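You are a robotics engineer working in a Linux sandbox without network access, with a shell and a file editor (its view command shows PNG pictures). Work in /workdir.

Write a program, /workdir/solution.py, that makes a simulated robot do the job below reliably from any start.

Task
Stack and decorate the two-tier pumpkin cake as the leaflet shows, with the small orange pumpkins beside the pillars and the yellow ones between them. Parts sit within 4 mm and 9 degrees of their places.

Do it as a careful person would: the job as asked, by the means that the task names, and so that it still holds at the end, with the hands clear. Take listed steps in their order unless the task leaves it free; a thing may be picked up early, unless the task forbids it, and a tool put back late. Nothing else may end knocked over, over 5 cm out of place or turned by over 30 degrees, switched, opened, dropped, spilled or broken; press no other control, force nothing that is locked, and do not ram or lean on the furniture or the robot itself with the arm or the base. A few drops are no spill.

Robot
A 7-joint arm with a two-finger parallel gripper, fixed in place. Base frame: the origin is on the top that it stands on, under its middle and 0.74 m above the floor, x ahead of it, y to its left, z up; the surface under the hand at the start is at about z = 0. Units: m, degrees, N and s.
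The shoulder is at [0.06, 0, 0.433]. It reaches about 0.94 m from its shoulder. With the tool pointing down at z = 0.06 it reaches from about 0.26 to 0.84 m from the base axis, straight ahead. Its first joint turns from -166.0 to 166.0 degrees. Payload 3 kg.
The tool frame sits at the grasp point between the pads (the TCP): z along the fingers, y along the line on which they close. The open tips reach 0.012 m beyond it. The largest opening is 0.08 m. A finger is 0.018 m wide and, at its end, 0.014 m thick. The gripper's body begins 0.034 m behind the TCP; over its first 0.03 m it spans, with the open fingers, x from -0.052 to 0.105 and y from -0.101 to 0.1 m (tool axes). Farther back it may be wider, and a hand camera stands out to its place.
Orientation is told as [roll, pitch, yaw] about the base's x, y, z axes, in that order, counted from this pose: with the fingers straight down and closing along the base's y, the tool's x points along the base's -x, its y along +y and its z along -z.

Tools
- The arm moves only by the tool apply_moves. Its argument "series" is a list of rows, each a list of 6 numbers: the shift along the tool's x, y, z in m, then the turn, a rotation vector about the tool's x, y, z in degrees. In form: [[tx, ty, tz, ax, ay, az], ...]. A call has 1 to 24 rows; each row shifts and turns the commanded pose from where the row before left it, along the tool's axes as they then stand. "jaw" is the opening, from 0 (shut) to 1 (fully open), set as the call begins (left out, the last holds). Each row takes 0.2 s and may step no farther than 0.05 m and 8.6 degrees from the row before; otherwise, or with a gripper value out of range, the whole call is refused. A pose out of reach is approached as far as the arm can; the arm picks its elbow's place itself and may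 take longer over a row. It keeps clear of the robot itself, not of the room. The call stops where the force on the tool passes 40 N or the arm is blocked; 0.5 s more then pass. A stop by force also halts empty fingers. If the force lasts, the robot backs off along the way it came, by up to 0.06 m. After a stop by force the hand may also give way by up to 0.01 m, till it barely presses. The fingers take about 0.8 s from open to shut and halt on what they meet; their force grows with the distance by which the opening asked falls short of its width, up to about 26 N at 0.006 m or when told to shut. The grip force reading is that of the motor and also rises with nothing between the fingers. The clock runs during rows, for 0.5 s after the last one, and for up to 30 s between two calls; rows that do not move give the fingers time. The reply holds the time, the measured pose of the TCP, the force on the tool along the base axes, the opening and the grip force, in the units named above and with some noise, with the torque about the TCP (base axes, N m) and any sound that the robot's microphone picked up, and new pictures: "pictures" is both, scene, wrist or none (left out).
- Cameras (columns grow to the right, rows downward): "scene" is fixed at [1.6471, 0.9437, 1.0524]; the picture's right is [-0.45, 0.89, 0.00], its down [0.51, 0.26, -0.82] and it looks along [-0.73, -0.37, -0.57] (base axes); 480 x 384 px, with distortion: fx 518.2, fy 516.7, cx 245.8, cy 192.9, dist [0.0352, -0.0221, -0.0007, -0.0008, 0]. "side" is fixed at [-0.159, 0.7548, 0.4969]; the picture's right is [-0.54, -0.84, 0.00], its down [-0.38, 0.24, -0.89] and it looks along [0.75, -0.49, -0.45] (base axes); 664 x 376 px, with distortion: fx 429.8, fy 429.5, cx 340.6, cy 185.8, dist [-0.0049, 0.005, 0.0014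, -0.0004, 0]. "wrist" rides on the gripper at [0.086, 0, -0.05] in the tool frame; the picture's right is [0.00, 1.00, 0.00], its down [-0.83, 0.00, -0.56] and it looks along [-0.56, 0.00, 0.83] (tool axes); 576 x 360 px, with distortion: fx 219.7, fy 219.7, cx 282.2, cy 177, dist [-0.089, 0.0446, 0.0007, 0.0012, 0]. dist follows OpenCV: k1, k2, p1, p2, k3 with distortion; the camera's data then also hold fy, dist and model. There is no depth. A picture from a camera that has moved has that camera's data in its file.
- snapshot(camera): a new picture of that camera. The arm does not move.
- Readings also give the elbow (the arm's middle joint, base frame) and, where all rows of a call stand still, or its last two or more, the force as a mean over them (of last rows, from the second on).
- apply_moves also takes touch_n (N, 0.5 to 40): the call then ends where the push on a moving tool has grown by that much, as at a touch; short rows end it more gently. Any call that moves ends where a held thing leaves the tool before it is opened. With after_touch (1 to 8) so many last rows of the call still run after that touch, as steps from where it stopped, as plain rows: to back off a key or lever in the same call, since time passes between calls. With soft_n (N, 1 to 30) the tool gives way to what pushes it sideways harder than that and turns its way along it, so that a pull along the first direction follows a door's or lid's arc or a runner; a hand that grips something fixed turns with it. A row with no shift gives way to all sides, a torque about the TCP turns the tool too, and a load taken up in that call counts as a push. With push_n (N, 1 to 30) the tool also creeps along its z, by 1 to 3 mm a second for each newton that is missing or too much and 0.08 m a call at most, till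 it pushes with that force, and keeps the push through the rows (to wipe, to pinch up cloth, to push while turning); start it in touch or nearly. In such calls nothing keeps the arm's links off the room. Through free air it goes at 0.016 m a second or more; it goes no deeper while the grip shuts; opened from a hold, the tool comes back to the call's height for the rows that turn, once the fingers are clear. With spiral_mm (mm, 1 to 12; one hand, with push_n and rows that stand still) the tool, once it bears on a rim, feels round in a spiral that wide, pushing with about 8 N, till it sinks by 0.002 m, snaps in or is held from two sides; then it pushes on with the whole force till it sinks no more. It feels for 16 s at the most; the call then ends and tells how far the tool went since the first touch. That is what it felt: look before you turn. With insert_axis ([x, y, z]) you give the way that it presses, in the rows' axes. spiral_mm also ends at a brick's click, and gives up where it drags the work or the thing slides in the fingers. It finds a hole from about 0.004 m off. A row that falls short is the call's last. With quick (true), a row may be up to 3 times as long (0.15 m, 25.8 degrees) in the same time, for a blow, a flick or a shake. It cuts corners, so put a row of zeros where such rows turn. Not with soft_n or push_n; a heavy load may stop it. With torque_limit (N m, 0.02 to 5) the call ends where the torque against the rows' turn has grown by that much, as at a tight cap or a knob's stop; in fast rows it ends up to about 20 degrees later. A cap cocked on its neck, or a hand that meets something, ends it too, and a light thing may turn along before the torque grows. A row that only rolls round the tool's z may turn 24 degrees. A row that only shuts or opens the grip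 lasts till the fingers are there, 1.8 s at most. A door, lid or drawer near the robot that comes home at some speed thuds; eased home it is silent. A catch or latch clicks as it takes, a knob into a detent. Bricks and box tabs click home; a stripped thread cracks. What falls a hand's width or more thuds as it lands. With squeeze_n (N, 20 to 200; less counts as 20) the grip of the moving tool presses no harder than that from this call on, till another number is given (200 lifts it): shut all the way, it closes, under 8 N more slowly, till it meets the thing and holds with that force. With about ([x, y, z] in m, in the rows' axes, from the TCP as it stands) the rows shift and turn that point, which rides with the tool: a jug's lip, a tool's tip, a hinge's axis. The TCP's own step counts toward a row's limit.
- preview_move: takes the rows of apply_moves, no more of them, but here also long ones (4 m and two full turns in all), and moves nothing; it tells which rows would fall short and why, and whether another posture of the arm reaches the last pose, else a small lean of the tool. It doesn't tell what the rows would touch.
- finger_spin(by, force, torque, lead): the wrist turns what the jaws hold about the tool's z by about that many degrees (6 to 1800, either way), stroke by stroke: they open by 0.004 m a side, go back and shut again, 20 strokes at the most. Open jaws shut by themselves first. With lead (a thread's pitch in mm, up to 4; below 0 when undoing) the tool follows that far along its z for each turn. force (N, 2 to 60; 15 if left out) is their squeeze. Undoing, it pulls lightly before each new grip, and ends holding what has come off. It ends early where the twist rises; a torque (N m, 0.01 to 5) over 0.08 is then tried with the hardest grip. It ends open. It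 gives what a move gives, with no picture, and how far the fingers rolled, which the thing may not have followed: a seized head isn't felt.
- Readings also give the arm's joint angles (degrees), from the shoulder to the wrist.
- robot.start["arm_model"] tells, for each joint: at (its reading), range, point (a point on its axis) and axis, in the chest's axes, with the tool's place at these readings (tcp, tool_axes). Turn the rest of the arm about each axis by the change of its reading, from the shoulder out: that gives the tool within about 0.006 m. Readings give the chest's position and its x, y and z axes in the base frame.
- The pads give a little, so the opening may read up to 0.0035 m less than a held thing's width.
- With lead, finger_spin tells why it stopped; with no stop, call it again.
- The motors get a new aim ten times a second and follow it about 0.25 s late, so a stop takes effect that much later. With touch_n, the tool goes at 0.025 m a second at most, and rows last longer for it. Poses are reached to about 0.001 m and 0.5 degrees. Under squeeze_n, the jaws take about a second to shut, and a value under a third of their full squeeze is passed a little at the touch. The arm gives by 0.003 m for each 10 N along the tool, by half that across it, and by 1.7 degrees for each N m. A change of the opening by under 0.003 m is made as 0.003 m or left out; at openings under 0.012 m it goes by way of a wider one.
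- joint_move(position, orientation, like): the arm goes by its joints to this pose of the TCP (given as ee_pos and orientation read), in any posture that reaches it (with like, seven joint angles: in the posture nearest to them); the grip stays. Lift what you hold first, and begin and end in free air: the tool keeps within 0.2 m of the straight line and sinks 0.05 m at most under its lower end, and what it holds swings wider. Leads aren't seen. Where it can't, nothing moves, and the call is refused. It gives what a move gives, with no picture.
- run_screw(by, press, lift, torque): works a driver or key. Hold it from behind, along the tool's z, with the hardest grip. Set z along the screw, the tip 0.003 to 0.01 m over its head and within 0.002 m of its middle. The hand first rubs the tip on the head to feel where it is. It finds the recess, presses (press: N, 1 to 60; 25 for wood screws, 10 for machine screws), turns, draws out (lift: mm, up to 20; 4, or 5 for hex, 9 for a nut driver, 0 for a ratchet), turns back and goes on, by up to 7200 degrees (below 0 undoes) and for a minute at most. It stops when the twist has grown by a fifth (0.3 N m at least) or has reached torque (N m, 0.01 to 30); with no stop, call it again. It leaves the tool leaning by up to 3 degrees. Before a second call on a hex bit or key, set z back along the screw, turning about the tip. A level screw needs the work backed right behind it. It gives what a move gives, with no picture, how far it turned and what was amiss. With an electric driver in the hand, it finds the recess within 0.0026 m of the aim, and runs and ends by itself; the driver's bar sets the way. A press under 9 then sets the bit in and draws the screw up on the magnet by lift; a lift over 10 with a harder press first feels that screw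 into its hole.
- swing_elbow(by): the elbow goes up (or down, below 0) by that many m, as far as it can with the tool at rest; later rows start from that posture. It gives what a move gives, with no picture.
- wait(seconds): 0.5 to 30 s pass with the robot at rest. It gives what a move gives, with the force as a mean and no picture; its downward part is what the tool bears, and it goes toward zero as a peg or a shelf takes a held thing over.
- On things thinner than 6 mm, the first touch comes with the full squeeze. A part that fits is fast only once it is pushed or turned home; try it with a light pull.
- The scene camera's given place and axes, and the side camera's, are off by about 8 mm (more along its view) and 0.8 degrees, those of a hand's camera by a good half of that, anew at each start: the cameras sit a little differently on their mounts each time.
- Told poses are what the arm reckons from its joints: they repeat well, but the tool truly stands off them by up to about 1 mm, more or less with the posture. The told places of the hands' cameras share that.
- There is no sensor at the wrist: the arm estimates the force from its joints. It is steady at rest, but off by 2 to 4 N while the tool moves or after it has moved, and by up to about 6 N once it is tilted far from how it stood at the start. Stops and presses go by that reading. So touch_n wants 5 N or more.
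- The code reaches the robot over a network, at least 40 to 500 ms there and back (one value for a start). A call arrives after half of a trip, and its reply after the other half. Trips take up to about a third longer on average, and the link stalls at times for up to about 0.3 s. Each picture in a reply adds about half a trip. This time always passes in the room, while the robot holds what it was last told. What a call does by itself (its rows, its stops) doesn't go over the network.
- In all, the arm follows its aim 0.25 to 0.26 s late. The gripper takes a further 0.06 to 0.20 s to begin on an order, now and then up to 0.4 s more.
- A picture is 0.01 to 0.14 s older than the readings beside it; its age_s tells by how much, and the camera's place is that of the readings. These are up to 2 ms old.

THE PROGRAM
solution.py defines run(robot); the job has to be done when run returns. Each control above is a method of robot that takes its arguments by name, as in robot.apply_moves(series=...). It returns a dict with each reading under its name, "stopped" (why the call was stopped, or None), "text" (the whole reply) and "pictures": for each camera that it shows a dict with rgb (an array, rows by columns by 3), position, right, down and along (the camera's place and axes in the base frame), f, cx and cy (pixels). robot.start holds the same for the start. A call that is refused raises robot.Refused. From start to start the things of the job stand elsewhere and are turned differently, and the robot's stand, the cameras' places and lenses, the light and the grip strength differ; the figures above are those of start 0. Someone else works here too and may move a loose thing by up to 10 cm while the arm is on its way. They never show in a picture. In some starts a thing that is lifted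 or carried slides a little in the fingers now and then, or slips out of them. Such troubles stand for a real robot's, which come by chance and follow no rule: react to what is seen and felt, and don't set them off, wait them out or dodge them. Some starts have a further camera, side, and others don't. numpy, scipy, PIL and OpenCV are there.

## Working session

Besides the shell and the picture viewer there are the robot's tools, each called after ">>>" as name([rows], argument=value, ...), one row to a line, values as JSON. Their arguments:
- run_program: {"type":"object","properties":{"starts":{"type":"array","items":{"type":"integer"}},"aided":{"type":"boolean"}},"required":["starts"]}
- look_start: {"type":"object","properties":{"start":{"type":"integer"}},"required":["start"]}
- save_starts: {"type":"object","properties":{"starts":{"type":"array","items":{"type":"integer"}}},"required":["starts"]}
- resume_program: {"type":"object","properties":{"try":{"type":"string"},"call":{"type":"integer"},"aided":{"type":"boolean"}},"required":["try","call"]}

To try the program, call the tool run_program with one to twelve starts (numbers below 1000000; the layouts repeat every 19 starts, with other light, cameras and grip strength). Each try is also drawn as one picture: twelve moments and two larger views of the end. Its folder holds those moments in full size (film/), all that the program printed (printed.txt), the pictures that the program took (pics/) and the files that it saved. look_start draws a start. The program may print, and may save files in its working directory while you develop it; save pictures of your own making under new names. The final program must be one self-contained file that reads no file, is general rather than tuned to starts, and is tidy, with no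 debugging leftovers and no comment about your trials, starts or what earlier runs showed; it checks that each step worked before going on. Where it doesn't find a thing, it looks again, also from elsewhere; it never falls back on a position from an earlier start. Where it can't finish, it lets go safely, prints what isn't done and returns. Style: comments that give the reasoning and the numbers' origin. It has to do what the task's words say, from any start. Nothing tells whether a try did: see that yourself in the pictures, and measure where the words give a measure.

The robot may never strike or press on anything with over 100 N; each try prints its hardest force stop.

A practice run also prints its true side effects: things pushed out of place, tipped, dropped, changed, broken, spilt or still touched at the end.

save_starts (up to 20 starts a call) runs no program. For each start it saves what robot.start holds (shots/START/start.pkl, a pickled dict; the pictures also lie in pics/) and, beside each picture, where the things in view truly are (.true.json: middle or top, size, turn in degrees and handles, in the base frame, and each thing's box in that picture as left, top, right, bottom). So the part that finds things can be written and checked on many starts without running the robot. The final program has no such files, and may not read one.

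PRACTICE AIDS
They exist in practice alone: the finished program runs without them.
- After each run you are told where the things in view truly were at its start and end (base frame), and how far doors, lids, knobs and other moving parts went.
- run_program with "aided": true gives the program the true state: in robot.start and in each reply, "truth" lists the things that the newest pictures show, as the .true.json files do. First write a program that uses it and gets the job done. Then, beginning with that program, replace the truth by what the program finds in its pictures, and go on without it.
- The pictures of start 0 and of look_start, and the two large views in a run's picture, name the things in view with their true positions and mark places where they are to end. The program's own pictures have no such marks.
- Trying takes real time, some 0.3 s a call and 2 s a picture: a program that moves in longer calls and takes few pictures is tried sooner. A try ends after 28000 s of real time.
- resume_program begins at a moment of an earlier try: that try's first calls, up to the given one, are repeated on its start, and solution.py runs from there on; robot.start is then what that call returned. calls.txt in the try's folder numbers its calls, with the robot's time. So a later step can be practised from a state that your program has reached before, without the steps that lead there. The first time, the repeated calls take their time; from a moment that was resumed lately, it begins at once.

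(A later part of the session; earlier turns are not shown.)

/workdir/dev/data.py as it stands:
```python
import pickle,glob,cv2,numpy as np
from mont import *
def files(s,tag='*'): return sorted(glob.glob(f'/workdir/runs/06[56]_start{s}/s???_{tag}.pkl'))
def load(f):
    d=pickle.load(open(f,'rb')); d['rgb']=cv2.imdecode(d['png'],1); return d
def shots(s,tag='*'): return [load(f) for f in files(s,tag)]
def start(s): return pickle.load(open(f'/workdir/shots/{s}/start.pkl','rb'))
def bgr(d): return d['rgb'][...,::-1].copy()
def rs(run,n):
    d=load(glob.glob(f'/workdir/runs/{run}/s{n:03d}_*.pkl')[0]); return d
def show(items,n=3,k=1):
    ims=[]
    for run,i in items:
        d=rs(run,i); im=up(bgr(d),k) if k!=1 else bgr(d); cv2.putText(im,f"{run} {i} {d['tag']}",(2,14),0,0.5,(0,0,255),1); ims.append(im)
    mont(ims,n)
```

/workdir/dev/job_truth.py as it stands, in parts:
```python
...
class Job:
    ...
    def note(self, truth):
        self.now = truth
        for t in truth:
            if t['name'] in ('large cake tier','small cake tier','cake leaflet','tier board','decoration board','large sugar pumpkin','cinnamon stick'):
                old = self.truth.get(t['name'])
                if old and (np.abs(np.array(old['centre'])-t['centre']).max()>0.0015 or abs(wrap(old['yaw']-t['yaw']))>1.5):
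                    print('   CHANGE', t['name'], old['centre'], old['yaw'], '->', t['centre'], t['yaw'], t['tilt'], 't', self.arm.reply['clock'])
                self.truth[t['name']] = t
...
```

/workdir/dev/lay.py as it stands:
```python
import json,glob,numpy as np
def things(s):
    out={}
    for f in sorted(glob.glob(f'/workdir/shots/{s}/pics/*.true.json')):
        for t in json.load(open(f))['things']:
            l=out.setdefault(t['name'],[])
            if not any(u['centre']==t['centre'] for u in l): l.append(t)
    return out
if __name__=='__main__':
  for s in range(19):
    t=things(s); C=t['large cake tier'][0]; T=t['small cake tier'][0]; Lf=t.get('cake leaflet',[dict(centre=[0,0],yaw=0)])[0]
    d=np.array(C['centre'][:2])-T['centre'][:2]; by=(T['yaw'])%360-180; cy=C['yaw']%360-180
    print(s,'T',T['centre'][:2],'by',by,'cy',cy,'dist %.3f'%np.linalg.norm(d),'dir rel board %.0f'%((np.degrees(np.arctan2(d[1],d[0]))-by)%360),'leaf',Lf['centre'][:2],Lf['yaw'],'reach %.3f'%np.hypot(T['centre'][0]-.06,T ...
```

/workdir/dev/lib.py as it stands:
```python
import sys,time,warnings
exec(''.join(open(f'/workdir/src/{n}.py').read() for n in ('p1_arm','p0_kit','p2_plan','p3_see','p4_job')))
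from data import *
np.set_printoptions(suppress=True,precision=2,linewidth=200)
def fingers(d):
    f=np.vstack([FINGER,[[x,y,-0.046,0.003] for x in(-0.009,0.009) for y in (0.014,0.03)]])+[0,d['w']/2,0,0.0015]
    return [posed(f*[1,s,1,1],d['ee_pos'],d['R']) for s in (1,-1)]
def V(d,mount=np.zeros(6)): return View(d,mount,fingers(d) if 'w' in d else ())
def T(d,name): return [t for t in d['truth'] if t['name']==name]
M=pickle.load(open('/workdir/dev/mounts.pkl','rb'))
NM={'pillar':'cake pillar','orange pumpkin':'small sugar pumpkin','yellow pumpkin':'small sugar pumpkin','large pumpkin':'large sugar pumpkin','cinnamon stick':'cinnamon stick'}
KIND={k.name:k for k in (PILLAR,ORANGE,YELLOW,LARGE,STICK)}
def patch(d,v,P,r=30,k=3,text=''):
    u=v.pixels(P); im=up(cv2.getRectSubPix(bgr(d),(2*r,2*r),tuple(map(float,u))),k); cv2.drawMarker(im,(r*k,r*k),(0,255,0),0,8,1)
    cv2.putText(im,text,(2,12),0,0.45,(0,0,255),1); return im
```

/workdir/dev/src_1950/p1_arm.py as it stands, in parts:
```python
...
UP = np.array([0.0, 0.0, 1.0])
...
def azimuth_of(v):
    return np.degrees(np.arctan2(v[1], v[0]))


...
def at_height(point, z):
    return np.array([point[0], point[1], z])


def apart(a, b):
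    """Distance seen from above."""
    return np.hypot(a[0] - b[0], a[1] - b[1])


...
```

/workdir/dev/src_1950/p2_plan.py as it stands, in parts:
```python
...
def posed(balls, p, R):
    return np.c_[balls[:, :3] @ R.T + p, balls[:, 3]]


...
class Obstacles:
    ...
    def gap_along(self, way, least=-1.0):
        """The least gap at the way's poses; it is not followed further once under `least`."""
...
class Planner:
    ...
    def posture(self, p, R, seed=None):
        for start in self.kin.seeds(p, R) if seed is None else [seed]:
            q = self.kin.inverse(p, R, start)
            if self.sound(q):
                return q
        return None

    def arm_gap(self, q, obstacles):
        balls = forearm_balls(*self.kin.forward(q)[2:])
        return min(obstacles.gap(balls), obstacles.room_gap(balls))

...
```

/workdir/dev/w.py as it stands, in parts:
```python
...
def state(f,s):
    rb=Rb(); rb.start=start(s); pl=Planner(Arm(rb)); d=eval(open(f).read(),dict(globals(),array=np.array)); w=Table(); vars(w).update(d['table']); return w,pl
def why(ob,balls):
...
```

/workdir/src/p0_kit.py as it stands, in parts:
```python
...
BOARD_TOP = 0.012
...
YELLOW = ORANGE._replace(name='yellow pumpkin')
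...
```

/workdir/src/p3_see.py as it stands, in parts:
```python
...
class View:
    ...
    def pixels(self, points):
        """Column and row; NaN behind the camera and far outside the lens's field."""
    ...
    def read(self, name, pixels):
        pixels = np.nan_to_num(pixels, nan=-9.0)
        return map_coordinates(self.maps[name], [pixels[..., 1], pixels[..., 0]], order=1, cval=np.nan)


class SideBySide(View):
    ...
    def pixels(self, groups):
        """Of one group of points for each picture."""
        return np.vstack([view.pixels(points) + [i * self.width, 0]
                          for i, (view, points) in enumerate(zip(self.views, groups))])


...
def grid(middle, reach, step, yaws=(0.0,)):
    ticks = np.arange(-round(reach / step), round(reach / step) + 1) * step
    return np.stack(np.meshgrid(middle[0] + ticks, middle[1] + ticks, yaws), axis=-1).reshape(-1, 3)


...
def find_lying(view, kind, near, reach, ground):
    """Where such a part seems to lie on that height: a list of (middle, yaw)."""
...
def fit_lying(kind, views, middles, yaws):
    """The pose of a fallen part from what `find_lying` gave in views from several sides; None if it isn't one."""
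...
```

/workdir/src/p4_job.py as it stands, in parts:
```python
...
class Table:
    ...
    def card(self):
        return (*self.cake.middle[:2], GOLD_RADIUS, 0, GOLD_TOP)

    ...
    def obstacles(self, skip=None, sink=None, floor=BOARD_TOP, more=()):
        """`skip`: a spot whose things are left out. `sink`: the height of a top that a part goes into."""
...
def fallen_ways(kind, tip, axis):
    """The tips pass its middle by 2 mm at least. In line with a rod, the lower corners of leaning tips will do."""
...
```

>>> run_program(starts=[322,323,324,325,326,327,328,329,330,331,332,333], aided=true)

```text
start 322: the program ran to its end; ended at 671 s after 497 calls; force stops 0; side effects: none; picture: runs/221_start322/film.png
truly, at the start (base frame, m): cake pillar middle [0.692, 0.386, 0.07], turned -179.0 degrees; cake pillar middle [0.757, 0.387, 0.07], turned -179.0 degrees; cake pillar middle [0.822, 0.388, 0.07], turned -179.0 degrees; small sugar pumpkin middle [0.262, 0.393, 0.036], turned 175.0 degrees; small sugar pumpkin middle [0.197, 0.399, 0.036], turned 175.0 degrees; small sugar pumpkin middle [0.191, 0.334, 0.036], turned 175.0 degrees; small sugar pumpkin middle [0.256, 0.328, 0.036], turned 175.0 degrees; small sugar pumpkin middle [0.132, 0.405, 0.036], turned 175.0 degrees; small sugar pumpkin middle [0.126, 0.34, 0.036], turned 175.0 degrees; small cake tier middle [0.759, 0.237, 0.073], turned -179.0 degrees; large sugar pumpkin middle [0.222, 0.236, 0.041], turned 175.0 degrees; cinnamon stick middle [0.137, 0.244, 0.032], turned 175.0 degrees; decoration board middle [0.187, 0.289, 0.017], turned 175.0 degrees; large cake tier middle [0.465, 0.255, 0.039], turned -180.0 degrees
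truly, at the end (base frame, m): cake pillar middle [0.465, 0.21, 0.07], turned -88.0 degrees; cake pillar middle [0.504, 0.278, 0.07], turned -121.0 degrees; cake pillar middle [0.426, 0.277, 0.07], turned -134.0 degrees; small sugar pumpkin middle [0.465, 0.174, 0.08], turned -4.0 degrees; small sugar pumpkin middle [0.535, 0.215, 0.08], turned 66.0 degrees; small sugar pumpkin middle [0.395, 0.295, 0.08], turned -109.0 degrees; small sugar pumpkin middle [0.465, 0.337, 0.08], turned -176.0 degrees; small sugar pumpkin middle [0.535, 0.296, 0.08], turned -180.0 degrees; small sugar pumpkin middle [0.395, 0.214, 0.08], turned 55.0 degrees; small cake tier middle [0.464, 0.255, 0.148], turned -60.0 degrees; large sugar pumpkin middle [0.464, 0.255, 0.188], turned 95.0 degrees; cinnamon stick middle [0.464, 0.255, 0.221], turned 137.0 degrees; large cake tier middle [0.465, 0.255, 0.039], turned -180.0 degrees; cake leaflet middle [0.488, -0.028, 0.133], turned 179.0 degrees; tier board middle [0.758, 0.272, 0.026], turned -179.0 degrees; decoration board middle [0.187, 0.289, 0.017], turned 175.0 degrees

start 323: the program ran to its end; ended at 674 s after 503 calls; force stops 0; side effects: none; picture: runs/221_start323/film.png
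truly, at the start (base frame, m): cake pillar middle [0.684, 0.355, 0.07], turned -177.0 degrees; cake pillar middle [0.749, 0.358, 0.07], turned -177.0 degrees; cake pillar middle [0.814, 0.362, 0.07], turned -177.0 degrees; small sugar pumpkin middle [0.262, 0.37, 0.036], turned -178.0 degrees; small sugar pumpkin middle [0.198, 0.368, 0.036], turned -178.0 degrees; small sugar pumpkin middle [0.2, 0.303, 0.036], turned -178.0 degrees; small sugar pumpkin middle [0.265, 0.305, 0.036], turned -178.0 degrees; small sugar pumpkin middle [0.133, 0.365, 0.036], turned -178.0 degrees; small sugar pumpkin middle [0.135, 0.3, 0.036], turned -178.0 degrees; small cake tier middle [0.757, 0.209, 0.073], turned -177.0 degrees; large sugar pumpkin middle [0.244, 0.21, 0.041], turned -178.0 degrees; cinnamon stick middle [0.159, 0.206, 0.032], turned -178.0 degrees; large cake tier middle [0.465, 0.255, 0.039], turned -180.0 degrees; cake leaflet middle [0.465, -0.025, 0.133], turned 180.0 degrees; tier board middle [0.755, 0.243, 0.026], turned -177.0 degrees; decoration board middle [0.202, 0.258, 0.017], turned -178.0 degrees
truly, at the end (base frame, m): cake pillar middle [0.465, 0.21, 0.07], turned -102.0 degrees; cake pillar middle [0.504, 0.277, 0.07], turned -131.0 degrees; cake pillar middle [0.426, 0.278, 0.07], turned -71.0 degrees; small sugar pumpkin middle [0.465, 0.173, 0.08], turned 33.0 degrees; small sugar pumpkin middle [0.536, 0.215, 0.08], turned 92.0 degrees; small sugar pumpkin middle [0.395, 0.295, 0.08], turned 168.0 degrees; small sugar pumpkin middle [0.465, 0.336, 0.08], turned -149.0 degrees; small sugar pumpkin middle [0.535, 0.295, 0.08], turned 142.0 degrees; small sugar pumpkin middle [0.394, 0.214, 0.08], turned 93.0 degrees; small cake tier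 middle [0.464, 0.256, 0.148], turned -60.0 degrees; large sugar pumpkin middle [0.464, 0.256, 0.188], turned 117.0 degrees; cinnamon stick middle [0.464, 0.255, 0.221], turned 143.0 degrees; large cake tier middle [0.465, 0.255, 0.039], turned 180.0 degrees; cake leaflet middle [0.465, -0.025, 0.133], turned 180.0 degrees; tier board middle [0.755, 0.243, 0.026], turned -177.0 degrees; decoration board middle [0.202, 0.258, 0.017], turned -178.0 degrees

start 324: the program ran to its end; ended at 698 s after 394 calls; force stops 0; side effects: none; picture: runs/221_start324/film.png
truly, at the start (base frame, m): cake pillar middle [0.724, -0.263, 0.07], turned 140.0 degrees; cake pillar middle [0.773, -0.305, 0.07], turned 140.0 degrees; cake pillar middle [0.823, -0.348, 0.07], turned 140.0 degrees; small sugar pumpkin middle [0.424, 0.072, 0.036], turned 138.0 degrees; small sugar pumpkin middle [0.376, 0.116, 0.036], turned 138.0 degrees; small sugar pumpkin middle [0.332, 0.068, 0.036], turned 138.0 degrees; small sugar pumpkin middle [0.38, 0.024, 0.036], turned 138.0 degrees; small sugar pumpkin middle [0.328, 0.16, 0.036], turned 138.0 degrees; small sugar pumpkin middle [0.284, 0.112, 0.036], turned 138.0 degrees; small cake tier middle [0.676, -0.42, 0.073], turned 140.0 degrees; large sugar pumpkin middle [0.297, -0.029, 0.041], turned 138.0 degrees; cinnamon stick middle [0.235, 0.028, 0.032], turned 138.0 degrees; large cake tier middle [0.474, -0.184, 0.039], turned 135.0 degrees; decoration board middle [0.302, 0.035, 0.017], turned 138.0 degrees
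truly, at the end (base frame, m): cake pillar middle [0.517, -0.196, 0.07], turned -115.0 degrees; cake pillar middle [0.462, -0.14, 0.07], turned -148.0 degrees; cake pillar middle [0.442, -0.216, 0.07], turned -143.0 degrees; small sugar pumpkin middle [0.552, -0.205, 0.08], turned 103.0 degrees; small sugar pumpkin middle [0.531, -0.127, 0.08], turned 122.0 degrees; small sugar pumpkin middle [0.417, -0.242, 0.08], turned -62.0 degrees; small sugar pumpkin middle [0.396, -0.163, 0.08], turned 93.0 degrees; small sugar pumpkin middle [0.453, -0.106, 0.08], turned 113.0 degrees; small sugar pumpkin middle [0.352, -0.085, 0.01], turned -177.0 degrees; small cake tier middle [0.676, -0.42, 0.073], turned 140.0 degrees; large sugar pumpkin middle [0.297, -0.029, 0.041], turned 138.0 degrees; cinnamon stick middle [0.235, 0.028, 0.032], turned 138.0 degrees; decoration board middle [0.302, 0.035, 0.017], turned 138.0 degrees; large cake tier middle [0.474, -0.184, 0.039], turned 135.0 degrees; cake leaflet middle [0.275, -0.379, 0.133], turned 134.0 degrees
TROUBLE come_over the yellow pumpkin hangs by its stem
TROUBLE put_back the yellow pumpkin is not in the fingers
TROUBLE pick_up there is no free way to the fallen yellow pumpkin
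TROUBLE pick the yellow pumpkin is not where it was
TROUBLE pick the yellow pumpkin is not where it was
TROUBLE pick_up there is no free way to the fallen yellow pumpkin
TROUBLE pick the yellow pumpkin is not where it was
TROUBLE pick_up there is no free way to the fallen yellow pumpkin
TROUBLE pick the yellow pumpkin is not where it was
Stopped: the yellow pumpkin is not where it was. Not done: yellow pumpkin, large pumpkin, cinnamon stick, small tier

start 325: the program ran to its end; ended at 683 s after 501 calls; force stops 0; side effects: none; picture: runs/221_start325/film.png
truly, at the start (base frame, m): cake pillar middle [0.682, 0.393, 0.07], turned 175.0 degrees; cake pillar middle [0.747, 0.386, 0.07], turned 175.0 degrees; cake pillar middle [0.812, 0.38, 0.07], turned 175.0 degrees; small sugar pumpkin middle [0.234, 0.394, 0.036], turned -177.0 degrees; small sugar pumpkin middle [0.169, 0.39, 0.036], turned -177.0 degrees; small sugar pumpkin middle [0.173, 0.325, 0.036], turned -177.0 degrees; small sugar pumpkin middle [0.238, 0.329, 0.036], turned -177.0 degrees; small sugar pumpkin middle [0.104, 0.386, 0.036], turned -177.0 degrees; small sugar pumpkin middle [0.108, 0.322, 0.036], turned -177.0 degrees; small cake tier middle [0.733, 0.237, 0.073], turned 175.0 degrees; large sugar pumpkin middle [0.218, 0.233, 0.041], turned -177.0 degrees; cinnamon stick middle [0.134, 0.228, 0.032], turned -177.0 degrees; decoration board middle [0.176, 0.28, 0.017], turned -177.0 degrees; large cake tier middle [0.465, 0.255, 0.039], turned -180.0 degrees
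truly, at the end (base frame, m): cake pillar middle [0.504, 0.278, 0.07], turned -94.0 degrees; cake pillar middle [0.426, 0.277, 0.07], turned -120.0 degrees; cake pillar middle [0.466, 0.21, 0.07], turned -91.0 degrees; small sugar pumpkin middle [0.535, 0.296, 0.08], turned 144.0 degrees; small sugar pumpkin middle [0.465, 0.336, 0.08], turned -178.0 degrees; small sugar pumpkin middle [0.465, 0.174, 0.08], turned -11.0 degrees; small sugar pumpkin middle [0.395, 0.215, 0.08], turned 139.0 degrees; small sugar pumpkin middle [0.394, 0.296, 0.08], turned -145.0 degrees; small sugar pumpkin middle [0.535, 0.214, 0.08], turned 33.0 degrees; small cake tier middle [0.464, 0.255, 0.148], turned -60.0 degrees; large sugar pumpkin middle [0.465, 0.255, 0.188], turned 104.0 degrees; cinnamon stick middle [0.465, 0.256, 0.221], turned -176.0 degrees; large cake tier middle [0.465, 0.255, 0.039], turned 180.0 degrees; cake leaflet middle [0.403, -0.033, 0.133], turned 173.0 degrees; tier board middle [0.736, 0.272, 0.026], turned 175.0 degrees; decoration board middle [0.176, 0.28, 0.017], turned -177.0 degrees

start 326: the program ran to its end; ended at 745 s after 498 calls; force stops 0; side effects: none; picture: runs/221_start326/film.png
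truly, at the start (base frame, m): cake pillar middle [0.659, 0.374, 0.07], turned -175.0 degrees; cake pillar middle [0.724, 0.38, 0.07], turned -175.0 degrees; cake pillar middle [0.789, 0.385, 0.07], turned -175.0 degrees; small sugar pumpkin middle [0.244, 0.382, 0.036], turned -170.0 degrees; small sugar pumpkin middle [0.18, 0.371, 0.036], turned -170.0 degrees; small sugar pumpkin middle [0.191, 0.307, 0.036], turned -170.0 degrees; small sugar pumpkin middle [0.255, 0.318, 0.036], turned -170.0 degrees; small sugar pumpkin middle [0.116, 0.36, 0.036], turned -170.0 degrees; small sugar pumpkin middle [0.127, 0.296, 0.036], turned -170.0 degrees; small cake tier middle [0.736, 0.23, 0.073], turned -175.0 degrees; large sugar pumpkin middle [0.247, 0.22, 0.041], turned -170.0 degrees; cinnamon stick middle [0.164, 0.206, 0.032], turned -170.0 degrees; cake leaflet middle [0.487, -0.025, 0.133], turned -176.0 degrees; large cake tier middle [0.465, 0.255, 0.039], turned 180.0 degrees; decoration board middle [0.199, 0.263, 0.017], turned -170.0 degrees
truly, at the end (base frame, m): cake pillar middle [0.465, 0.21, 0.07], turned -145.0 degrees; cake pillar middle [0.427, 0.278, 0.07], turned -74.0 degrees; cake pillar middle [0.504, 0.277, 0.07], turned -116.0 degrees; small sugar pumpkin middle [0.395, 0.296, 0.08], turned -155.0 degrees; small sugar pumpkin middle [0.395, 0.214, 0.08], turned 145.0 degrees; small sugar pumpkin middle [0.535, 0.296, 0.08], turned 155.0 degrees; small sugar pumpkin middle [0.535, 0.215, 0.08], turned 131.0 degrees; small sugar pumpkin middle [0.465, 0.174, 0.08], turned 24.0 degrees; small sugar pumpkin middle [0.465, 0.336, 0.08], turned -140.0 degrees; small cake tier middle [0.464, 0.256, 0.148], turned -60.0 degrees; large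 sugar pumpkin middle [0.465, 0.256, 0.188], turned 125.0 degrees; cinnamon stick middle [0.464, 0.255, 0.221], turned 144.0 degrees; large cake tier middle [0.465, 0.255, 0.039], turned -180.0 degrees; cake leaflet middle [0.487, -0.025, 0.133], turned -176.0 degrees; tier board middle [0.733, 0.265, 0.026], turned -175.0 degrees; decoration board middle [0.199, 0.263, 0.017], turned -170.0 degrees

start 327: the program ran to its end; ended at 647 s after 491 calls; force stops 0; side effects: none; picture: runs/221_start327/film.png
truly, at the start (base frame, m): cake pillar middle [0.699, 0.398, 0.07], turned 180.0 degrees; cake pillar middle [0.764, 0.398, 0.07], turned 180.0 degrees; cake pillar middle [0.829, 0.397, 0.07], turned 180.0 degrees; small sugar pumpkin middle [0.262, 0.381, 0.036], turned 177.0 degrees; small sugar pumpkin middle [0.197, 0.384, 0.036], turned 177.0 degrees; small sugar pumpkin middle [0.194, 0.319, 0.036], turned 177.0 degrees; small sugar pumpkin middle [0.259, 0.316, 0.036], turned 177.0 degrees; small sugar pumpkin middle [0.132, 0.387, 0.036], turned 177.0 degrees; small sugar pumpkin middle [0.129, 0.322, 0.036], turned 177.0 degrees; small cake tier middle [0.763, 0.248, 0.073], turned 180.0 degrees; large sugar pumpkin middle [0.23, 0.223, 0.041], turned 177.0 degrees; cinnamon stick middle [0.145, 0.227, 0.032], turned 177.0 degrees; decoration board middle [0.192, 0.274, 0.017], turned 177.0 degrees; large cake tier middle [0.465, 0.255, 0.039], turned -180.0 degrees
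truly, at the end (base frame, m): cake pillar middle [0.504, 0.277, 0.07], turned -142.0 degrees; cake pillar middle [0.426, 0.278, 0.07], turned -76.0 degrees; cake pillar middle [0.465, 0.21, 0.07], turned -119.0 degrees; small sugar pumpkin middle [0.535, 0.295, 0.08], turned 109.0 degrees; small sugar pumpkin middle [0.465, 0.336, 0.08], turned -173.0 degrees; small sugar pumpkin middle [0.465, 0.174, 0.08], turned -17.0 degrees; small sugar pumpkin middle [0.394, 0.214, 0.08], turned 162.0 degrees; small sugar pumpkin middle [0.395, 0.296, 0.08], turned -153.0 degrees; small sugar pumpkin middle [0.535, 0.214, 0.08], turned 42.0 degrees; small cake tier middle [0.464, 0.255, 0.148], turned -60.0 degrees; large sugar pumpkin middle [0.464, 0.256, 0.188], turned 98.0 degrees; cinnamon stick middle [0.464, 0.255, 0.221], turned -175.0 degrees; large cake tier middle [0.465, 0.255, 0.039], turned 180.0 degrees; cake leaflet middle [0.504, -0.032, 0.133], turned 176.0 degrees; decoration board middle [0.192, 0.274, 0.017], turned 177.0 degrees; tier board middle [0.763, 0.283, 0.026], turned 180.0 degrees

start 328: the program ran to its end; ended at 828 s after 569 calls; force stops 0; side effects: none; picture: runs/221_start328/film.png
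truly, at the start (base frame, m): cake pillar middle [0.706, 0.359, 0.07], turned -179.0 degrees; cake pillar middle [0.771, 0.36, 0.07], turned -179.0 degrees; cake pillar middle [0.836, 0.362, 0.07], turned -179.0 degrees; small sugar pumpkin middle [0.221, 0.42, 0.036], turned -168.0 degrees; small sugar pumpkin middle [0.157, 0.407, 0.036], turned -168.0 degrees; small sugar pumpkin middle [0.17, 0.343, 0.036], turned -168.0 degrees; small sugar pumpkin middle [0.234, 0.356, 0.036], turned -168.0 degrees; small sugar pumpkin middle [0.093, 0.394, 0.036], turned -168.0 degrees; small sugar pumpkin middle [0.106, 0.33, 0.036], turned -168.0 degrees; small cake tier middle [0.775, 0.211, 0.073], turned -179.0 degrees; large sugar pumpkin middle [0.228, 0.258, 0.041], turned -168.0 degrees; cinnamon stick middle [0.145, 0.241, 0.032], turned -168.0 degrees; decoration board middle [0.179, 0.299, 0.017], turned -168.0 degrees; large cake tier middle [0.465, 0.255, 0.039], turned -180.0 degrees
truly, at the end (base frame, m): cake pillar middle [0.465, 0.21, 0.07], turned -88.0 degrees; cake pillar middle [0.505, 0.277, 0.07], turned -123.0 degrees; cake pillar middle [0.426, 0.277, 0.07], turned -134.0 degrees; small sugar pumpkin middle [0.465, 0.174, 0.08], turned 20.0 degrees; small sugar pumpkin middle [0.535, 0.214, 0.08], turned 86.0 degrees; small sugar pumpkin middle [0.395, 0.296, 0.08], turned -108.0 degrees; small sugar pumpkin middle [0.465, 0.336, 0.08], turned -158.0 degrees; small sugar pumpkin middle [0.535, 0.295, 0.08], turned 136.0 degrees; small sugar pumpkin middle [0.395, 0.214, 0.08], turned 71.0 degrees; small cake tier middle [0.464, 0.255, 0.148], turned -60.0 degrees; large sugar pumpkin middle [0.464, 0.255, 0.188], turned 161.0 degrees;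 cinnamon stick middle [0.464, 0.255, 0.221], turned -137.0 degrees; large cake tier middle [0.465, 0.255, 0.039], turned 180.0 degrees; cake leaflet middle [0.494, -0.033, 0.133], turned 177.0 degrees; decoration board middle [0.179, 0.299, 0.017], turned -168.0 degrees; tier board middle [0.774, 0.246, 0.026], turned -179.0 degrees
TROUBLE come_over there is no free way to the hole
TROUBLE come_over there is no free way to the hole
TROUBLE put_back the orange pumpkin is not in the fingers

start 329: the program ran to its end; ended at 713 s after 510 calls; force stops 0; side effects: none; picture: runs/221_start329/film.png
truly, at the start (base frame, m): cake pillar middle [0.676, 0.378, 0.07], turned -177.0 degrees; cake pillar middle [0.741, 0.381, 0.07], turned -177.0 degrees; cake pillar middle [0.805, 0.385, 0.07], turned -177.0 degrees; small sugar pumpkin middle [0.255, 0.394, 0.036], turned -174.0 degrees; small sugar pumpkin middle [0.19, 0.387, 0.036], turned -174.0 degrees; small sugar pumpkin middle [0.197, 0.322, 0.036], turned -174.0 degrees; small sugar pumpkin middle [0.262, 0.33, 0.036], turned -174.0 degrees; small sugar pumpkin middle [0.126, 0.38, 0.036], turned -174.0 degrees; small sugar pumpkin middle [0.133, 0.315, 0.036], turned -174.0 degrees; small cake tier middle [0.749, 0.232, 0.073], turned -177.0 degrees; large sugar pumpkin middle [0.248, 0.232, 0.041], turned -174.0 degrees; cinnamon stick middle [0.163, 0.223, 0.032], turned -174.0 degrees; large cake tier middle [0.465, 0.255, 0.039], turned -180.0 degrees; decoration board middle [0.203, 0.278, 0.017], turned -174.0 degrees
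truly, at the end (base frame, m): cake pillar middle [0.503, 0.277, 0.07], turned -112.0 degrees; cake pillar middle [0.425, 0.277, 0.07], turned -109.0 degrees; cake pillar middle [0.465, 0.21, 0.07], turned -103.0 degrees; small sugar pumpkin middle [0.535, 0.295, 0.08], turned 102.0 degrees; small sugar pumpkin middle [0.465, 0.336, 0.08], turned -165.0 degrees; small sugar pumpkin middle [0.465, 0.174, 0.08], turned -6.0 degrees; small sugar pumpkin middle [0.395, 0.215, 0.08], turned 141.0 degrees; small sugar pumpkin middle [0.395, 0.295, 0.08], turned -143.0 degrees; small sugar pumpkin middle [0.535, 0.215, 0.08], turned 53.0 degrees; small cake tier middle [0.463, 0.255, 0.148], turned -60.0 degrees; large sugar pumpkin middle [0.463, 0.256, 0.188], turned 165.0 degrees; cinnamon stick middle [0.463, 0.256, 0.221], turned 127.0 degrees; large cake tier middle [0.465, 0.255, 0.039], turned 180.0 degrees; cake leaflet middle [0.462, -0.028, 0.133], turned 179.0 degrees; tier board middle [0.747, 0.266, 0.026], turned -177.0 degrees; decoration board middle [0.203, 0.278, 0.017], turned -174.0 degrees

start 330: the program ran to its end; ended at 710 s after 501 calls; force stops 0; side effects: none; picture: runs/221_start330/film.png
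truly, at the start (base frame, m): cake pillar middle [0.664, 0.368, 0.07], turned -169.0 degrees; cake pillar middle [0.728, 0.381, 0.07], turned -169.0 degrees; cake pillar middle [0.791, 0.394, 0.07], turned -169.0 degrees; small sugar pumpkin middle [0.207, 0.406, 0.036], turned -164.0 degrees; small sugar pumpkin middle [0.145, 0.388, 0.036], turned -164.0 degrees; small sugar pumpkin middle [0.163, 0.326, 0.036], turned -164.0 degrees; small sugar pumpkin middle [0.226, 0.344, 0.036], turned -164.0 degrees; small sugar pumpkin middle [0.083, 0.37, 0.036], turned -164.0 degrees; small sugar pumpkin middle [0.101, 0.307, 0.036], turned -164.0 degrees; small cake tier middle [0.757, 0.234, 0.073], turned -169.0 degrees; large sugar pumpkin middle [0.228, 0.246, 0.041], turned -164.0 degrees; cinnamon stick middle [0.147, 0.222, 0.032], turned -164.0 degrees; cake leaflet middle [0.436, -0.031, 0.133], turned -174.0 degrees; large cake tier middle [0.465, 0.255, 0.039], turned -180.0 degrees
truly, at the end (base frame, m): cake pillar middle [0.465, 0.21, 0.07], turned -49.0 degrees; cake pillar middle [0.504, 0.277, 0.07], turned -128.0 degrees; cake pillar middle [0.426, 0.277, 0.07], turned -78.0 degrees; small sugar pumpkin middle [0.466, 0.174, 0.08], turned 43.0 degrees; small sugar pumpkin middle [0.535, 0.214, 0.08], turned 107.0 degrees; small sugar pumpkin middle [0.395, 0.295, 0.08], turned 166.0 degrees; small sugar pumpkin middle [0.465, 0.336, 0.08], turned -153.0 degrees; small sugar pumpkin middle [0.535, 0.296, 0.08], turned 172.0 degrees; small sugar pumpkin middle [0.395, 0.214, 0.08], turned 90.0 degrees; small cake tier middle [0.464, 0.255, 0.148], turned -60.0 degrees; large sugar pumpkin middle [0.464, 0.256, 0.188], turned 116.0 degrees; cinnamon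 stick middle [0.463, 0.256, 0.221], turned -152.0 degrees; large cake tier middle [0.465, 0.255, 0.039], turned -180.0 degrees; cake leaflet middle [0.436, -0.031, 0.133], turned -174.0 degrees; tier board middle [0.75, 0.268, 0.026], turned -169.0 degrees; decoration board middle [0.176, 0.282, 0.017], turned -164.0 degrees

start 331: the program ran to its end; ended at 889 s after 568 calls; force stops 0; side effects: none; picture: runs/221_start331/film.png
truly, at the start (base frame, m): cake pillar middle [0.686, 0.39, 0.07], turned 174.0 degrees; cake pillar middle [0.75, 0.383, 0.07], turned 174.0 degrees; cake pillar middle [0.815, 0.376, 0.07], turned 174.0 degrees; small sugar pumpkin middle [0.258, 0.399, 0.036], turned 172.0 degrees; small sugar pumpkin middle [0.194, 0.408, 0.036], turned 172.0 degrees; small sugar pumpkin middle [0.185, 0.343, 0.036], turned 172.0 degrees; small sugar pumpkin middle [0.249, 0.334, 0.036], turned 172.0 degrees; small sugar pumpkin middle [0.13, 0.416, 0.036], turned 172.0 degrees; small sugar pumpkin middle [0.121, 0.352, 0.036], turned 172.0 degrees; small cake tier middle [0.734, 0.234, 0.073], turned 174.0 degrees; large sugar pumpkin middle [0.212, 0.244, 0.041], turned 172.0 degrees; cinnamon stick middle [0.128, 0.255, 0.032], turned 172.0 degrees; cake leaflet middle [0.448, -0.025, 0.133], turned 177.0 degrees; large cake tier middle [0.465, 0.255, 0.039], turned -180.0 degrees
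truly, at the end (base frame, m): cake pillar middle [0.504, 0.278, 0.07], turned -107.0 degrees; cake pillar middle [0.426, 0.278, 0.07], turned -120.0 degrees; cake pillar middle [0.465, 0.21, 0.07], turned -94.0 degrees; small sugar pumpkin middle [0.535, 0.295, 0.08], turned 103.0 degrees; small sugar pumpkin middle [0.465, 0.336, 0.08], turned -178.0 degrees; small sugar pumpkin middle [0.466, 0.174, 0.08], turned -5.0 degrees; small sugar pumpkin middle [0.395, 0.215, 0.08], turned 143.0 degrees; small sugar pumpkin middle [0.395, 0.296, 0.08], turned -113.0 degrees; small sugar pumpkin middle [0.535, 0.215, 0.08], turned 97.0 degrees; small cake tier middle [0.464, 0.255, 0.148], turned -60.0 degrees; large sugar pumpkin middle [0.464, 0.254, 0.188], turned -7.0 degrees; cinnamon stick middle [0.463, 0.254, 0.221], turned 169.0 degrees; large cake tier middle [0.465, 0.255, 0.039], turned -180.0 degrees; cake leaflet middle [0.448, -0.025, 0.133], turned 177.0 degrees; decoration board middle [0.179, 0.299, 0.017], turned 172.0 degrees; tier board middle [0.738, 0.268, 0.026], turned 174.0 degrees
TROUBLE come_over the large pumpkin is not in the fingers
TROUBLE pick_up the large pumpkin could not be taken the right way round

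start 332: the program ran to its end; ended at 758 s after 493 calls; force stops 0; side effects: none; picture: runs/221_start332/film.png
truly, at the start (base frame, m): cake pillar middle [0.726, -0.248, 0.07], turned 131.0 degrees; cake pillar middle [0.77, -0.297, 0.07], turned 131.0 degrees; cake pillar middle [0.813, -0.346, 0.07], turned 131.0 degrees; small sugar pumpkin middle [0.419, 0.075, 0.036], turned 138.0 degrees; small sugar pumpkin middle [0.371, 0.119, 0.036], turned 138.0 degrees; small sugar pumpkin middle [0.327, 0.071, 0.036], turned 138.0 degrees; small sugar pumpkin middle [0.375, 0.027, 0.036], turned 138.0 degrees; small sugar pumpkin middle [0.323, 0.163, 0.036], turned 138.0 degrees; small sugar pumpkin middle [0.279, 0.115, 0.036], turned 138.0 degrees; small cake tier middle [0.657, -0.396, 0.073], turned 131.0 degrees; large sugar pumpkin middle [0.293, -0.026, 0.041], turned 138.0 degrees; cinnamon stick middle [0.23, 0.031, 0.032], turned 138.0 degrees; decoration board middle [0.297, 0.038, 0.017], turned 138.0 degrees
truly, at the end (base frame, m): cake pillar middle [0.517, -0.196, 0.07], turned -123.0 degrees; cake pillar middle [0.462, -0.141, 0.07], turned -168.0 degrees; cake pillar middle [0.442, -0.216, 0.07], turned -156.0 degrees; small sugar pumpkin middle [0.552, -0.204, 0.08], turned 103.0 degrees; small sugar pumpkin middle [0.531, -0.126, 0.08], turned 123.0 degrees; small sugar pumpkin middle [0.416, -0.241, 0.08], turned -63.0 degrees; small sugar pumpkin middle [0.396, -0.163, 0.08], turned 94.0 degrees; small sugar pumpkin middle [0.453, -0.105, 0.08], turned 113.0 degrees; small sugar pumpkin middle [0.495, -0.262, 0.08], turned 88.0 degrees; small cake tier middle [0.473, -0.183, 0.148], turned -105.0 degrees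; large sugar pumpkin middle [0.473, -0.184, 0.188], turned 178.0 degrees; cinnamon stick middle [0.473, -0.184, 0.221], turned 173.0 degrees; large cake tier middle [0.474, -0.184, 0.039], turned 135.0 degrees; cake leaflet middle [0.262, -0.368, 0.133], turned 142.0 degrees; tier board middle [0.683, -0.373, 0.026], turned 131.0 degrees; decoration board middle [0.297, 0.038, 0.017], turned 138.0 degrees

start 333: the program ran to its end; ended at 740 s after 502 calls; force stops 0; side effects: none; picture: runs/221_start333/film.png
truly, at the start (base frame, m): cake pillar middle [0.707, 0.389, 0.07], turned 168.0 degrees; cake pillar middle [0.77, 0.376, 0.07], turned 168.0 degrees; cake pillar middle [0.834, 0.363, 0.07], turned 168.0 degrees; small sugar pumpkin middle [0.231, 0.419, 0.036], turned -170.0 degrees; small sugar pumpkin middle [0.167, 0.407, 0.036], turned -170.0 degrees; small sugar pumpkin middle [0.178, 0.343, 0.036], turned -170.0 degrees; small sugar pumpkin middle [0.242, 0.355, 0.036], turned -170.0 degrees; small sugar pumpkin middle [0.103, 0.396, 0.036], turned -170.0 degrees; small sugar pumpkin middle [0.114, 0.332, 0.036], turned -170.0 degrees; small cake tier middle [0.74, 0.229, 0.073], turned 168.0 degrees; large sugar pumpkin middle [0.234, 0.257, 0.041], turned -170.0 degrees; cinnamon stick middle [0.15, 0.242, 0.032], turned -170.0 degrees; cake leaflet middle [0.445, -0.028, 0.133], turned -178.0 degrees; large cake tier middle [0.465, 0.255, 0.039], turned 180.0 degrees; tier board middle [0.747, 0.263, 0.026], turned 168.0 degrees
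truly, at the end (base frame, m): cake pillar middle [0.465, 0.211, 0.07], turned -103.0 degrees; cake pillar middle [0.504, 0.278, 0.07], turned -136.0 degrees; cake pillar middle [0.426, 0.278, 0.07], turned -132.0 degrees; small sugar pumpkin middle [0.465, 0.173, 0.08], turned 26.0 degrees; small sugar pumpkin middle [0.536, 0.214, 0.08], turned 85.0 degrees; small sugar pumpkin middle [0.395, 0.295, 0.08], turned -111.0 degrees; small sugar pumpkin middle [0.465, 0.336, 0.08], turned -161.0 degrees; small sugar pumpkin middle [0.535, 0.295, 0.08], turned 180.0 degrees; small sugar pumpkin middle [0.395, 0.214, 0.08], turned 70.0 degrees; small cake tier middle [0.464, 0.255, 0.148], turned -60.0 degrees; large sugar pumpkin middle [0.464, 0.255, 0.188], turned 170.0 degrees; cinnamon stick middle [0.464, 0.255, 0.221], turned 144.0 degrees; large cake tier middle [0.465, 0.255, 0.039], turned 180.0 degrees; cake leaflet middle [0.445, -0.028, 0.133], turned -178.0 degrees; tier board middle [0.747, 0.263, 0.026], turned 168.0 degrees; decoration board middle [0.186, 0.299, 0.017], turned -170.0 degrees
```

```bash
cd /workdir; sed -n '28,80p' runs/221_start324/log.txt | cut -c1-190; ls runs/221_start324 | grep state | tail -9 | tr '\n' ' '; echo; grep -B3 -A12 "TROUBLE" runs/221_start328/log.txt | cut -c1-170 | head -40; cd dev; python3 - <<'EOF'
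from lib import *
import glob
fs=sorted(glob.glob('../runs/221_start324/s0[3-4]*.pkl')); print([f.split('/')[-1][1:-4] for f in fs])
i=[int(f.split('/')[-1][1:4]) for f in fs if 'inspect' in f][:3]
show([('221_start324',k) for k in [i[0]-1]+i],2)
EOF
```

```text
  480 c308 set_in [-0.4  0.5] [0.058, 0.102] 0
  494 c316 pick yellow pumpkin 0.0241 [ 28.  23.   4. 160. 101.  14.  -9.]
  497 c319    STOP joint_move the held thing left the tool; the commanded pose is now the measured o [0.0, 1.4, 0.1]
  498 c319 TROUBLE in come_over the yellow pumpkin hangs by its stem pic 31
  502 c322 TROUBLE in put_back the yellow pumpkin is not in the fingers pic 31
  502 c322 back_off 
  507 c325 check_holders False 2
  528 c333 find_fallen yellow pumpkin (array([353.2, -86. ,   9.8]), 'err', array([-1.2,  1. ,  0.2]), 'tilt', 64, 66, 'share', np.float64(0.91))
  528 c333 TROUBLE in pick_up there is no free way to the fallen yellow pumpkin pic 36
  528 c333 back_off 
  542 c335 overview [ 480.2 -177.1    0. ] [ 346.5 -310.2    0. ] [102, 132]
  544 c337 locate_cake [ 474.5 -184.9    0. ] 344.7
  554 c341 look_at_boards [] 3 True pics 41
  560 c344 TROUBLE in pick the yellow pumpkin is not where it was pic 41
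  560 c344 back_off 
  565 c347 overview [ 482.  -177.4    0. ] [ 348.9 -312.     0. ] [101, 130]
  568 c349 locate_cake [ 474.5 -185.     0. ] 344.7
  578 c353 look_at_boards [] 3 True pics 46
  584 c356 TROUBLE in pick the yellow pumpkin is not where it was pic 46
  584 c356 back_off 
  584 c356 check_holders False 2
  609 c364 find_fallen yellow pumpkin (array([353.3, -86. ,   9.8]), 'err', array([-1.3,  1. ,  0.2]), 'tilt', 64, 66, 'share', np.float64(0.93))
  609 c364 TROUBLE in pick_up there is no free way to the fallen yellow pumpkin pic 50
  609 c364 back_off 
  622 c366 overview [ 480.1 -177.5    0. ] [ 345.9 -309.2    0. ] [101, 131]
  625 c368 locate_cake [ 474.7 -184.9    0. ] 344.7
  634 c372 look_at_boards [] 3 True pics 55
  640 c375 TROUBLE in pick the yellow pumpkin is not where it was pic 55
  640 c375 back_off 
  640 c375 check_holders False 2
  666 c383 find_fallen yellow pumpkin (array([353.3, -85.9,   9.6]), 'err', array([-1.3,  0.9,  0.4]), 'tilt', 65, 66, 'share', np.float64(0.93))
  666 c383 TROUBLE in pick_up there is no free way to the fallen yellow pumpkin pic 59
  666 c383 back_off 
  679 c385 overview [ 482.2 -177.4    0. ] [ 345.9 -309.2    0. ] [102, 131]
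  682 c387 locate_cake [ 474.9 -185.     0. ] 344.7
  692 c391 look_at_boards [] 3 True pics 64
  698 c394 TROUBLE in pick the yellow pumpkin is not where it was pic 64
  698 c394 back_off 
  698 c394 END cpu 59
state341_add_part.txt state344_survey.txt state353_add_part.txt state356_add_part.txt state364_survey.txt state372_add_part.txt state375_add_part.txt state383_survey.txt state391_add_part.txt 
  167 c99 come_over (array([ 0.2, -0.2, -0.8]), 0) slid [-0.5  0.5  1.7] [0. 0. 0.]
  200 c119 set_in [-0.1 -0.3] [0.012, 0.127] 0
  215 c127 pick orange pumpkin 0.0242 [ 69.  32.   0. 134. -19.  28. -17.]
  226 c137 TROUBLE in come_over there is no free way to the hole pic 17
  226 c137 back_off 
  239 c148 overview [465.9 257.2   0. ] [499.4  67.3   0. ] [97, 122]
  244 c153 locate_cake [465.1 254.6   0. ] 269.9
  271 c176 look_at_boards [] 7 True pics 22
  271 c176 TROUBLE in come_over there is no free way to the hole pic 21
  271 c176 back_off 
  279 c184    STOP apply_moves stopped in row 1: the held thing left the tool; the commanded pose is  [-0.1, 2.3, 0.7]
  280 c184 TROUBLE in put_back the orange pumpkin is not in the fingers pic 21
  280 c184 back_off 
  284 c187 check_holders True 8
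  295 c195 pick orange pumpkin 0.0242 [ 69.  32.   0. 134. -19.  28. -17.]
  306 c205 come_over (array([-0.6,  0.4,  0.5]), 3) slid [ 0.9  0.1 -0. ] [0. 0. 0.]
  332 c224 set_in [-0.   0.4] [0.058, 0.102] 0
  348 c234 pick orange pumpkin 0.0244 [ 87.  28.  -1. 143. -10.  24.  -9.]
  363 c248 come_over (array([-0.6,  0.7,  0.5]), 0) slid [ 0.3  0.6 -0.2] [0. 0. 0.]
  388 c267 set_in [-0.3 -0. ] [0.058, 0.102] 0
  402 c276 pick orange pumpkin 0.0244 [ 70.  26.   2. 149.   7.  20.   5.]
  411 c285 come_over (array([-0.2,  0.1,  0.5]), 0) slid [-0.   0.  -0.5] [0. 0. 0.]
  437 c304 set_in [-0.   0.8] [0.058, 0.102] 0
  450 c312 pick yellow pumpkin 0.0244 [ 76.  30.   0. 139. -17.  26. -12.]
['030_setin', '031_pick', '032_checkholders', '033_fallencandidates', '034_inspect', '035_inspect', '036_inspect', '037_overview', '038_locatecake', '039_lookatboards', '040_lookatboards', '041_pick', '042_overview', '043_locatecake', '044_lookatboards', '045_lookatboards', '046_pick', '047_fallencandidates', '048_inspect', '049_inspect']
```

View /workdir/dev/a.png

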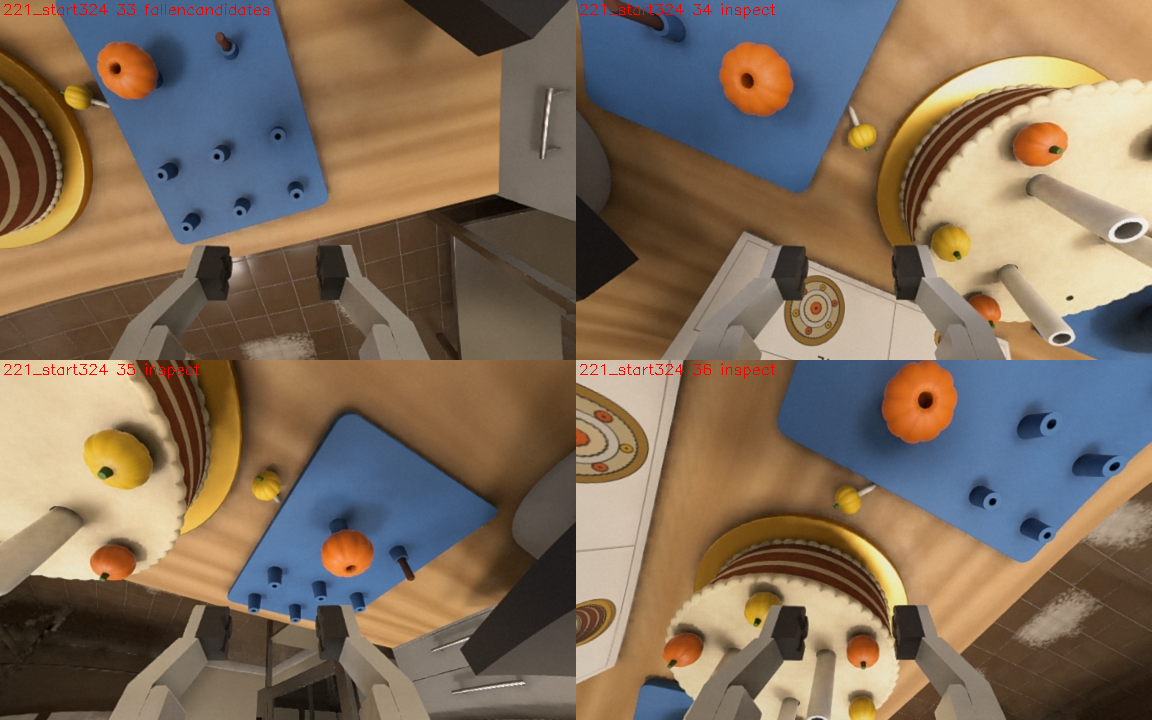

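```bash
cd /workdir/dev; ls ../runs/221_start324 | grep "state3[12]"; cat > t9.py <<'EOF'
from w import *
import collections
t,pl=state('../runs/221_start324/state322_add_part.txt',324%19)
ds=[rs('221_start324',i) for i in (34,35,36)]; views=[V(d,d['mount']) for d in ds]
kind=YELLOW
s=[(v,*f) for v in views for f in find_lying(v,kind,np.array([.353,-.086,.012]),0.02,0.006)[:1]]
tip,axis,_=fit_lying(kind,*zip(*s)); print(tip*1e3,axis,azimuth_of(axis))
middle=at_height(tip+(kind.grip-kind.foot)*axis,0)
near=grid(middle,0.06,0.006)+BOARD_TOP*UP
blue=np.any([v.read('blue',v.pixels(near))>0.5 for v in views],axis=0)
flat=[t.card()]+[(*p[:2],0.0045,0,BOARD_TOP) for p in near[blue]]
flat+=[(*p[:2],0.02,0,BOARD_TOP) for p in np.vstack(t.patches) if 0.07<apart(p,middle)<0.14]
ob=t.obstacles(floor=0.0,more=flat)
pickle.dump((tip,axis,flat),open('/tmp/f324.pkl','wb'))
ws=[(ob.gap_along(w,-0.004),w) for w in fallen_ways(kind,tip,axis)]
ws.sort(key=lambda a:-a[0])
n=0
for g,w in ws[:400]:
    R=w.poses[2][1]; q=pl.posture(*w.poses[2])
    if q is None and n>3: continue
    n+=1
    if n>12: break
    print('%.1f'%(g*1e3),'yaw %.0f lean %.0f z %.0f op %.0f'%(azimuth_of(np.cross(R[:,1],UP)),np.degrees(np.arctan2(-R[2,0],-R[2,2])),w.poses[2][0][2]*1e3,w.note.opening*1e3),q is not None and '%.0f'%(pl.arm_gap(q,ob)*1e3),[why(ob,posed(b,*p)) for p,b in list(zip(w.poses,w.balls))[1:3]])
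print(sum(g>0 for g,w in ws),len(ws))
EOF
time python3 t9.py
```

```text
state316_set_in.txt
state322_add_part.txt
[350.79 -66.37   0.11] [ 0.11 -0.89  0.44] -82.97087315923618
1.0 yaw -23 lean 24 z 23 op 41 False ['  8r22 f 32', '  1r22 f  9']
1.0 yaw -23 lean 24 z 23 op 35 False ['  8r22 f 32', '  1r22 f  9']
1.0 yaw -23 lean 24 z 23 op 31 False ['  8r22 f 32', '  1r22 f  9']
0.8 yaw -23 lean 18 z 24 op 41 False ['  5r22 f 34', '  1r22 f 10']
-2.0 yaw -83 lean 24 z 22 op 35 50 ['  5r22 f 31', ' -2r4  f  8']
-2.0 yaw 97 lean -24 z 22 op 35 51 ['  5r22 f 31', ' -2r4  f  8']
-2.2 yaw -83 lean 18 z 24 op 41 56 [' 13r103f 34', ' -2r4  f 10']
-2.2 yaw -83 lean 18 z 24 op 35 56 [' 13r103f 34', ' -2r4  f 10']
-2.2 yaw -83 lean 18 z 24 op 31 56 [' 13r103f 34', ' -2r4  f 10']
-2.2 yaw 97 lean -18 z 24 op 41 56 ['  6r22 f 34', ' -2r4  f 10']
-2.2 yaw 97 lean -18 z 24 op 35 56 ['  6r22 f 34', ' -2r4  f 10']
-2.2 yaw 97 lean -18 z 24 op 31 56 ['  6r22 f 34', ' -2r4  f 10']
18 7650
real	0m14.514s
user	0m14.449s
sys	0m0.244s
```

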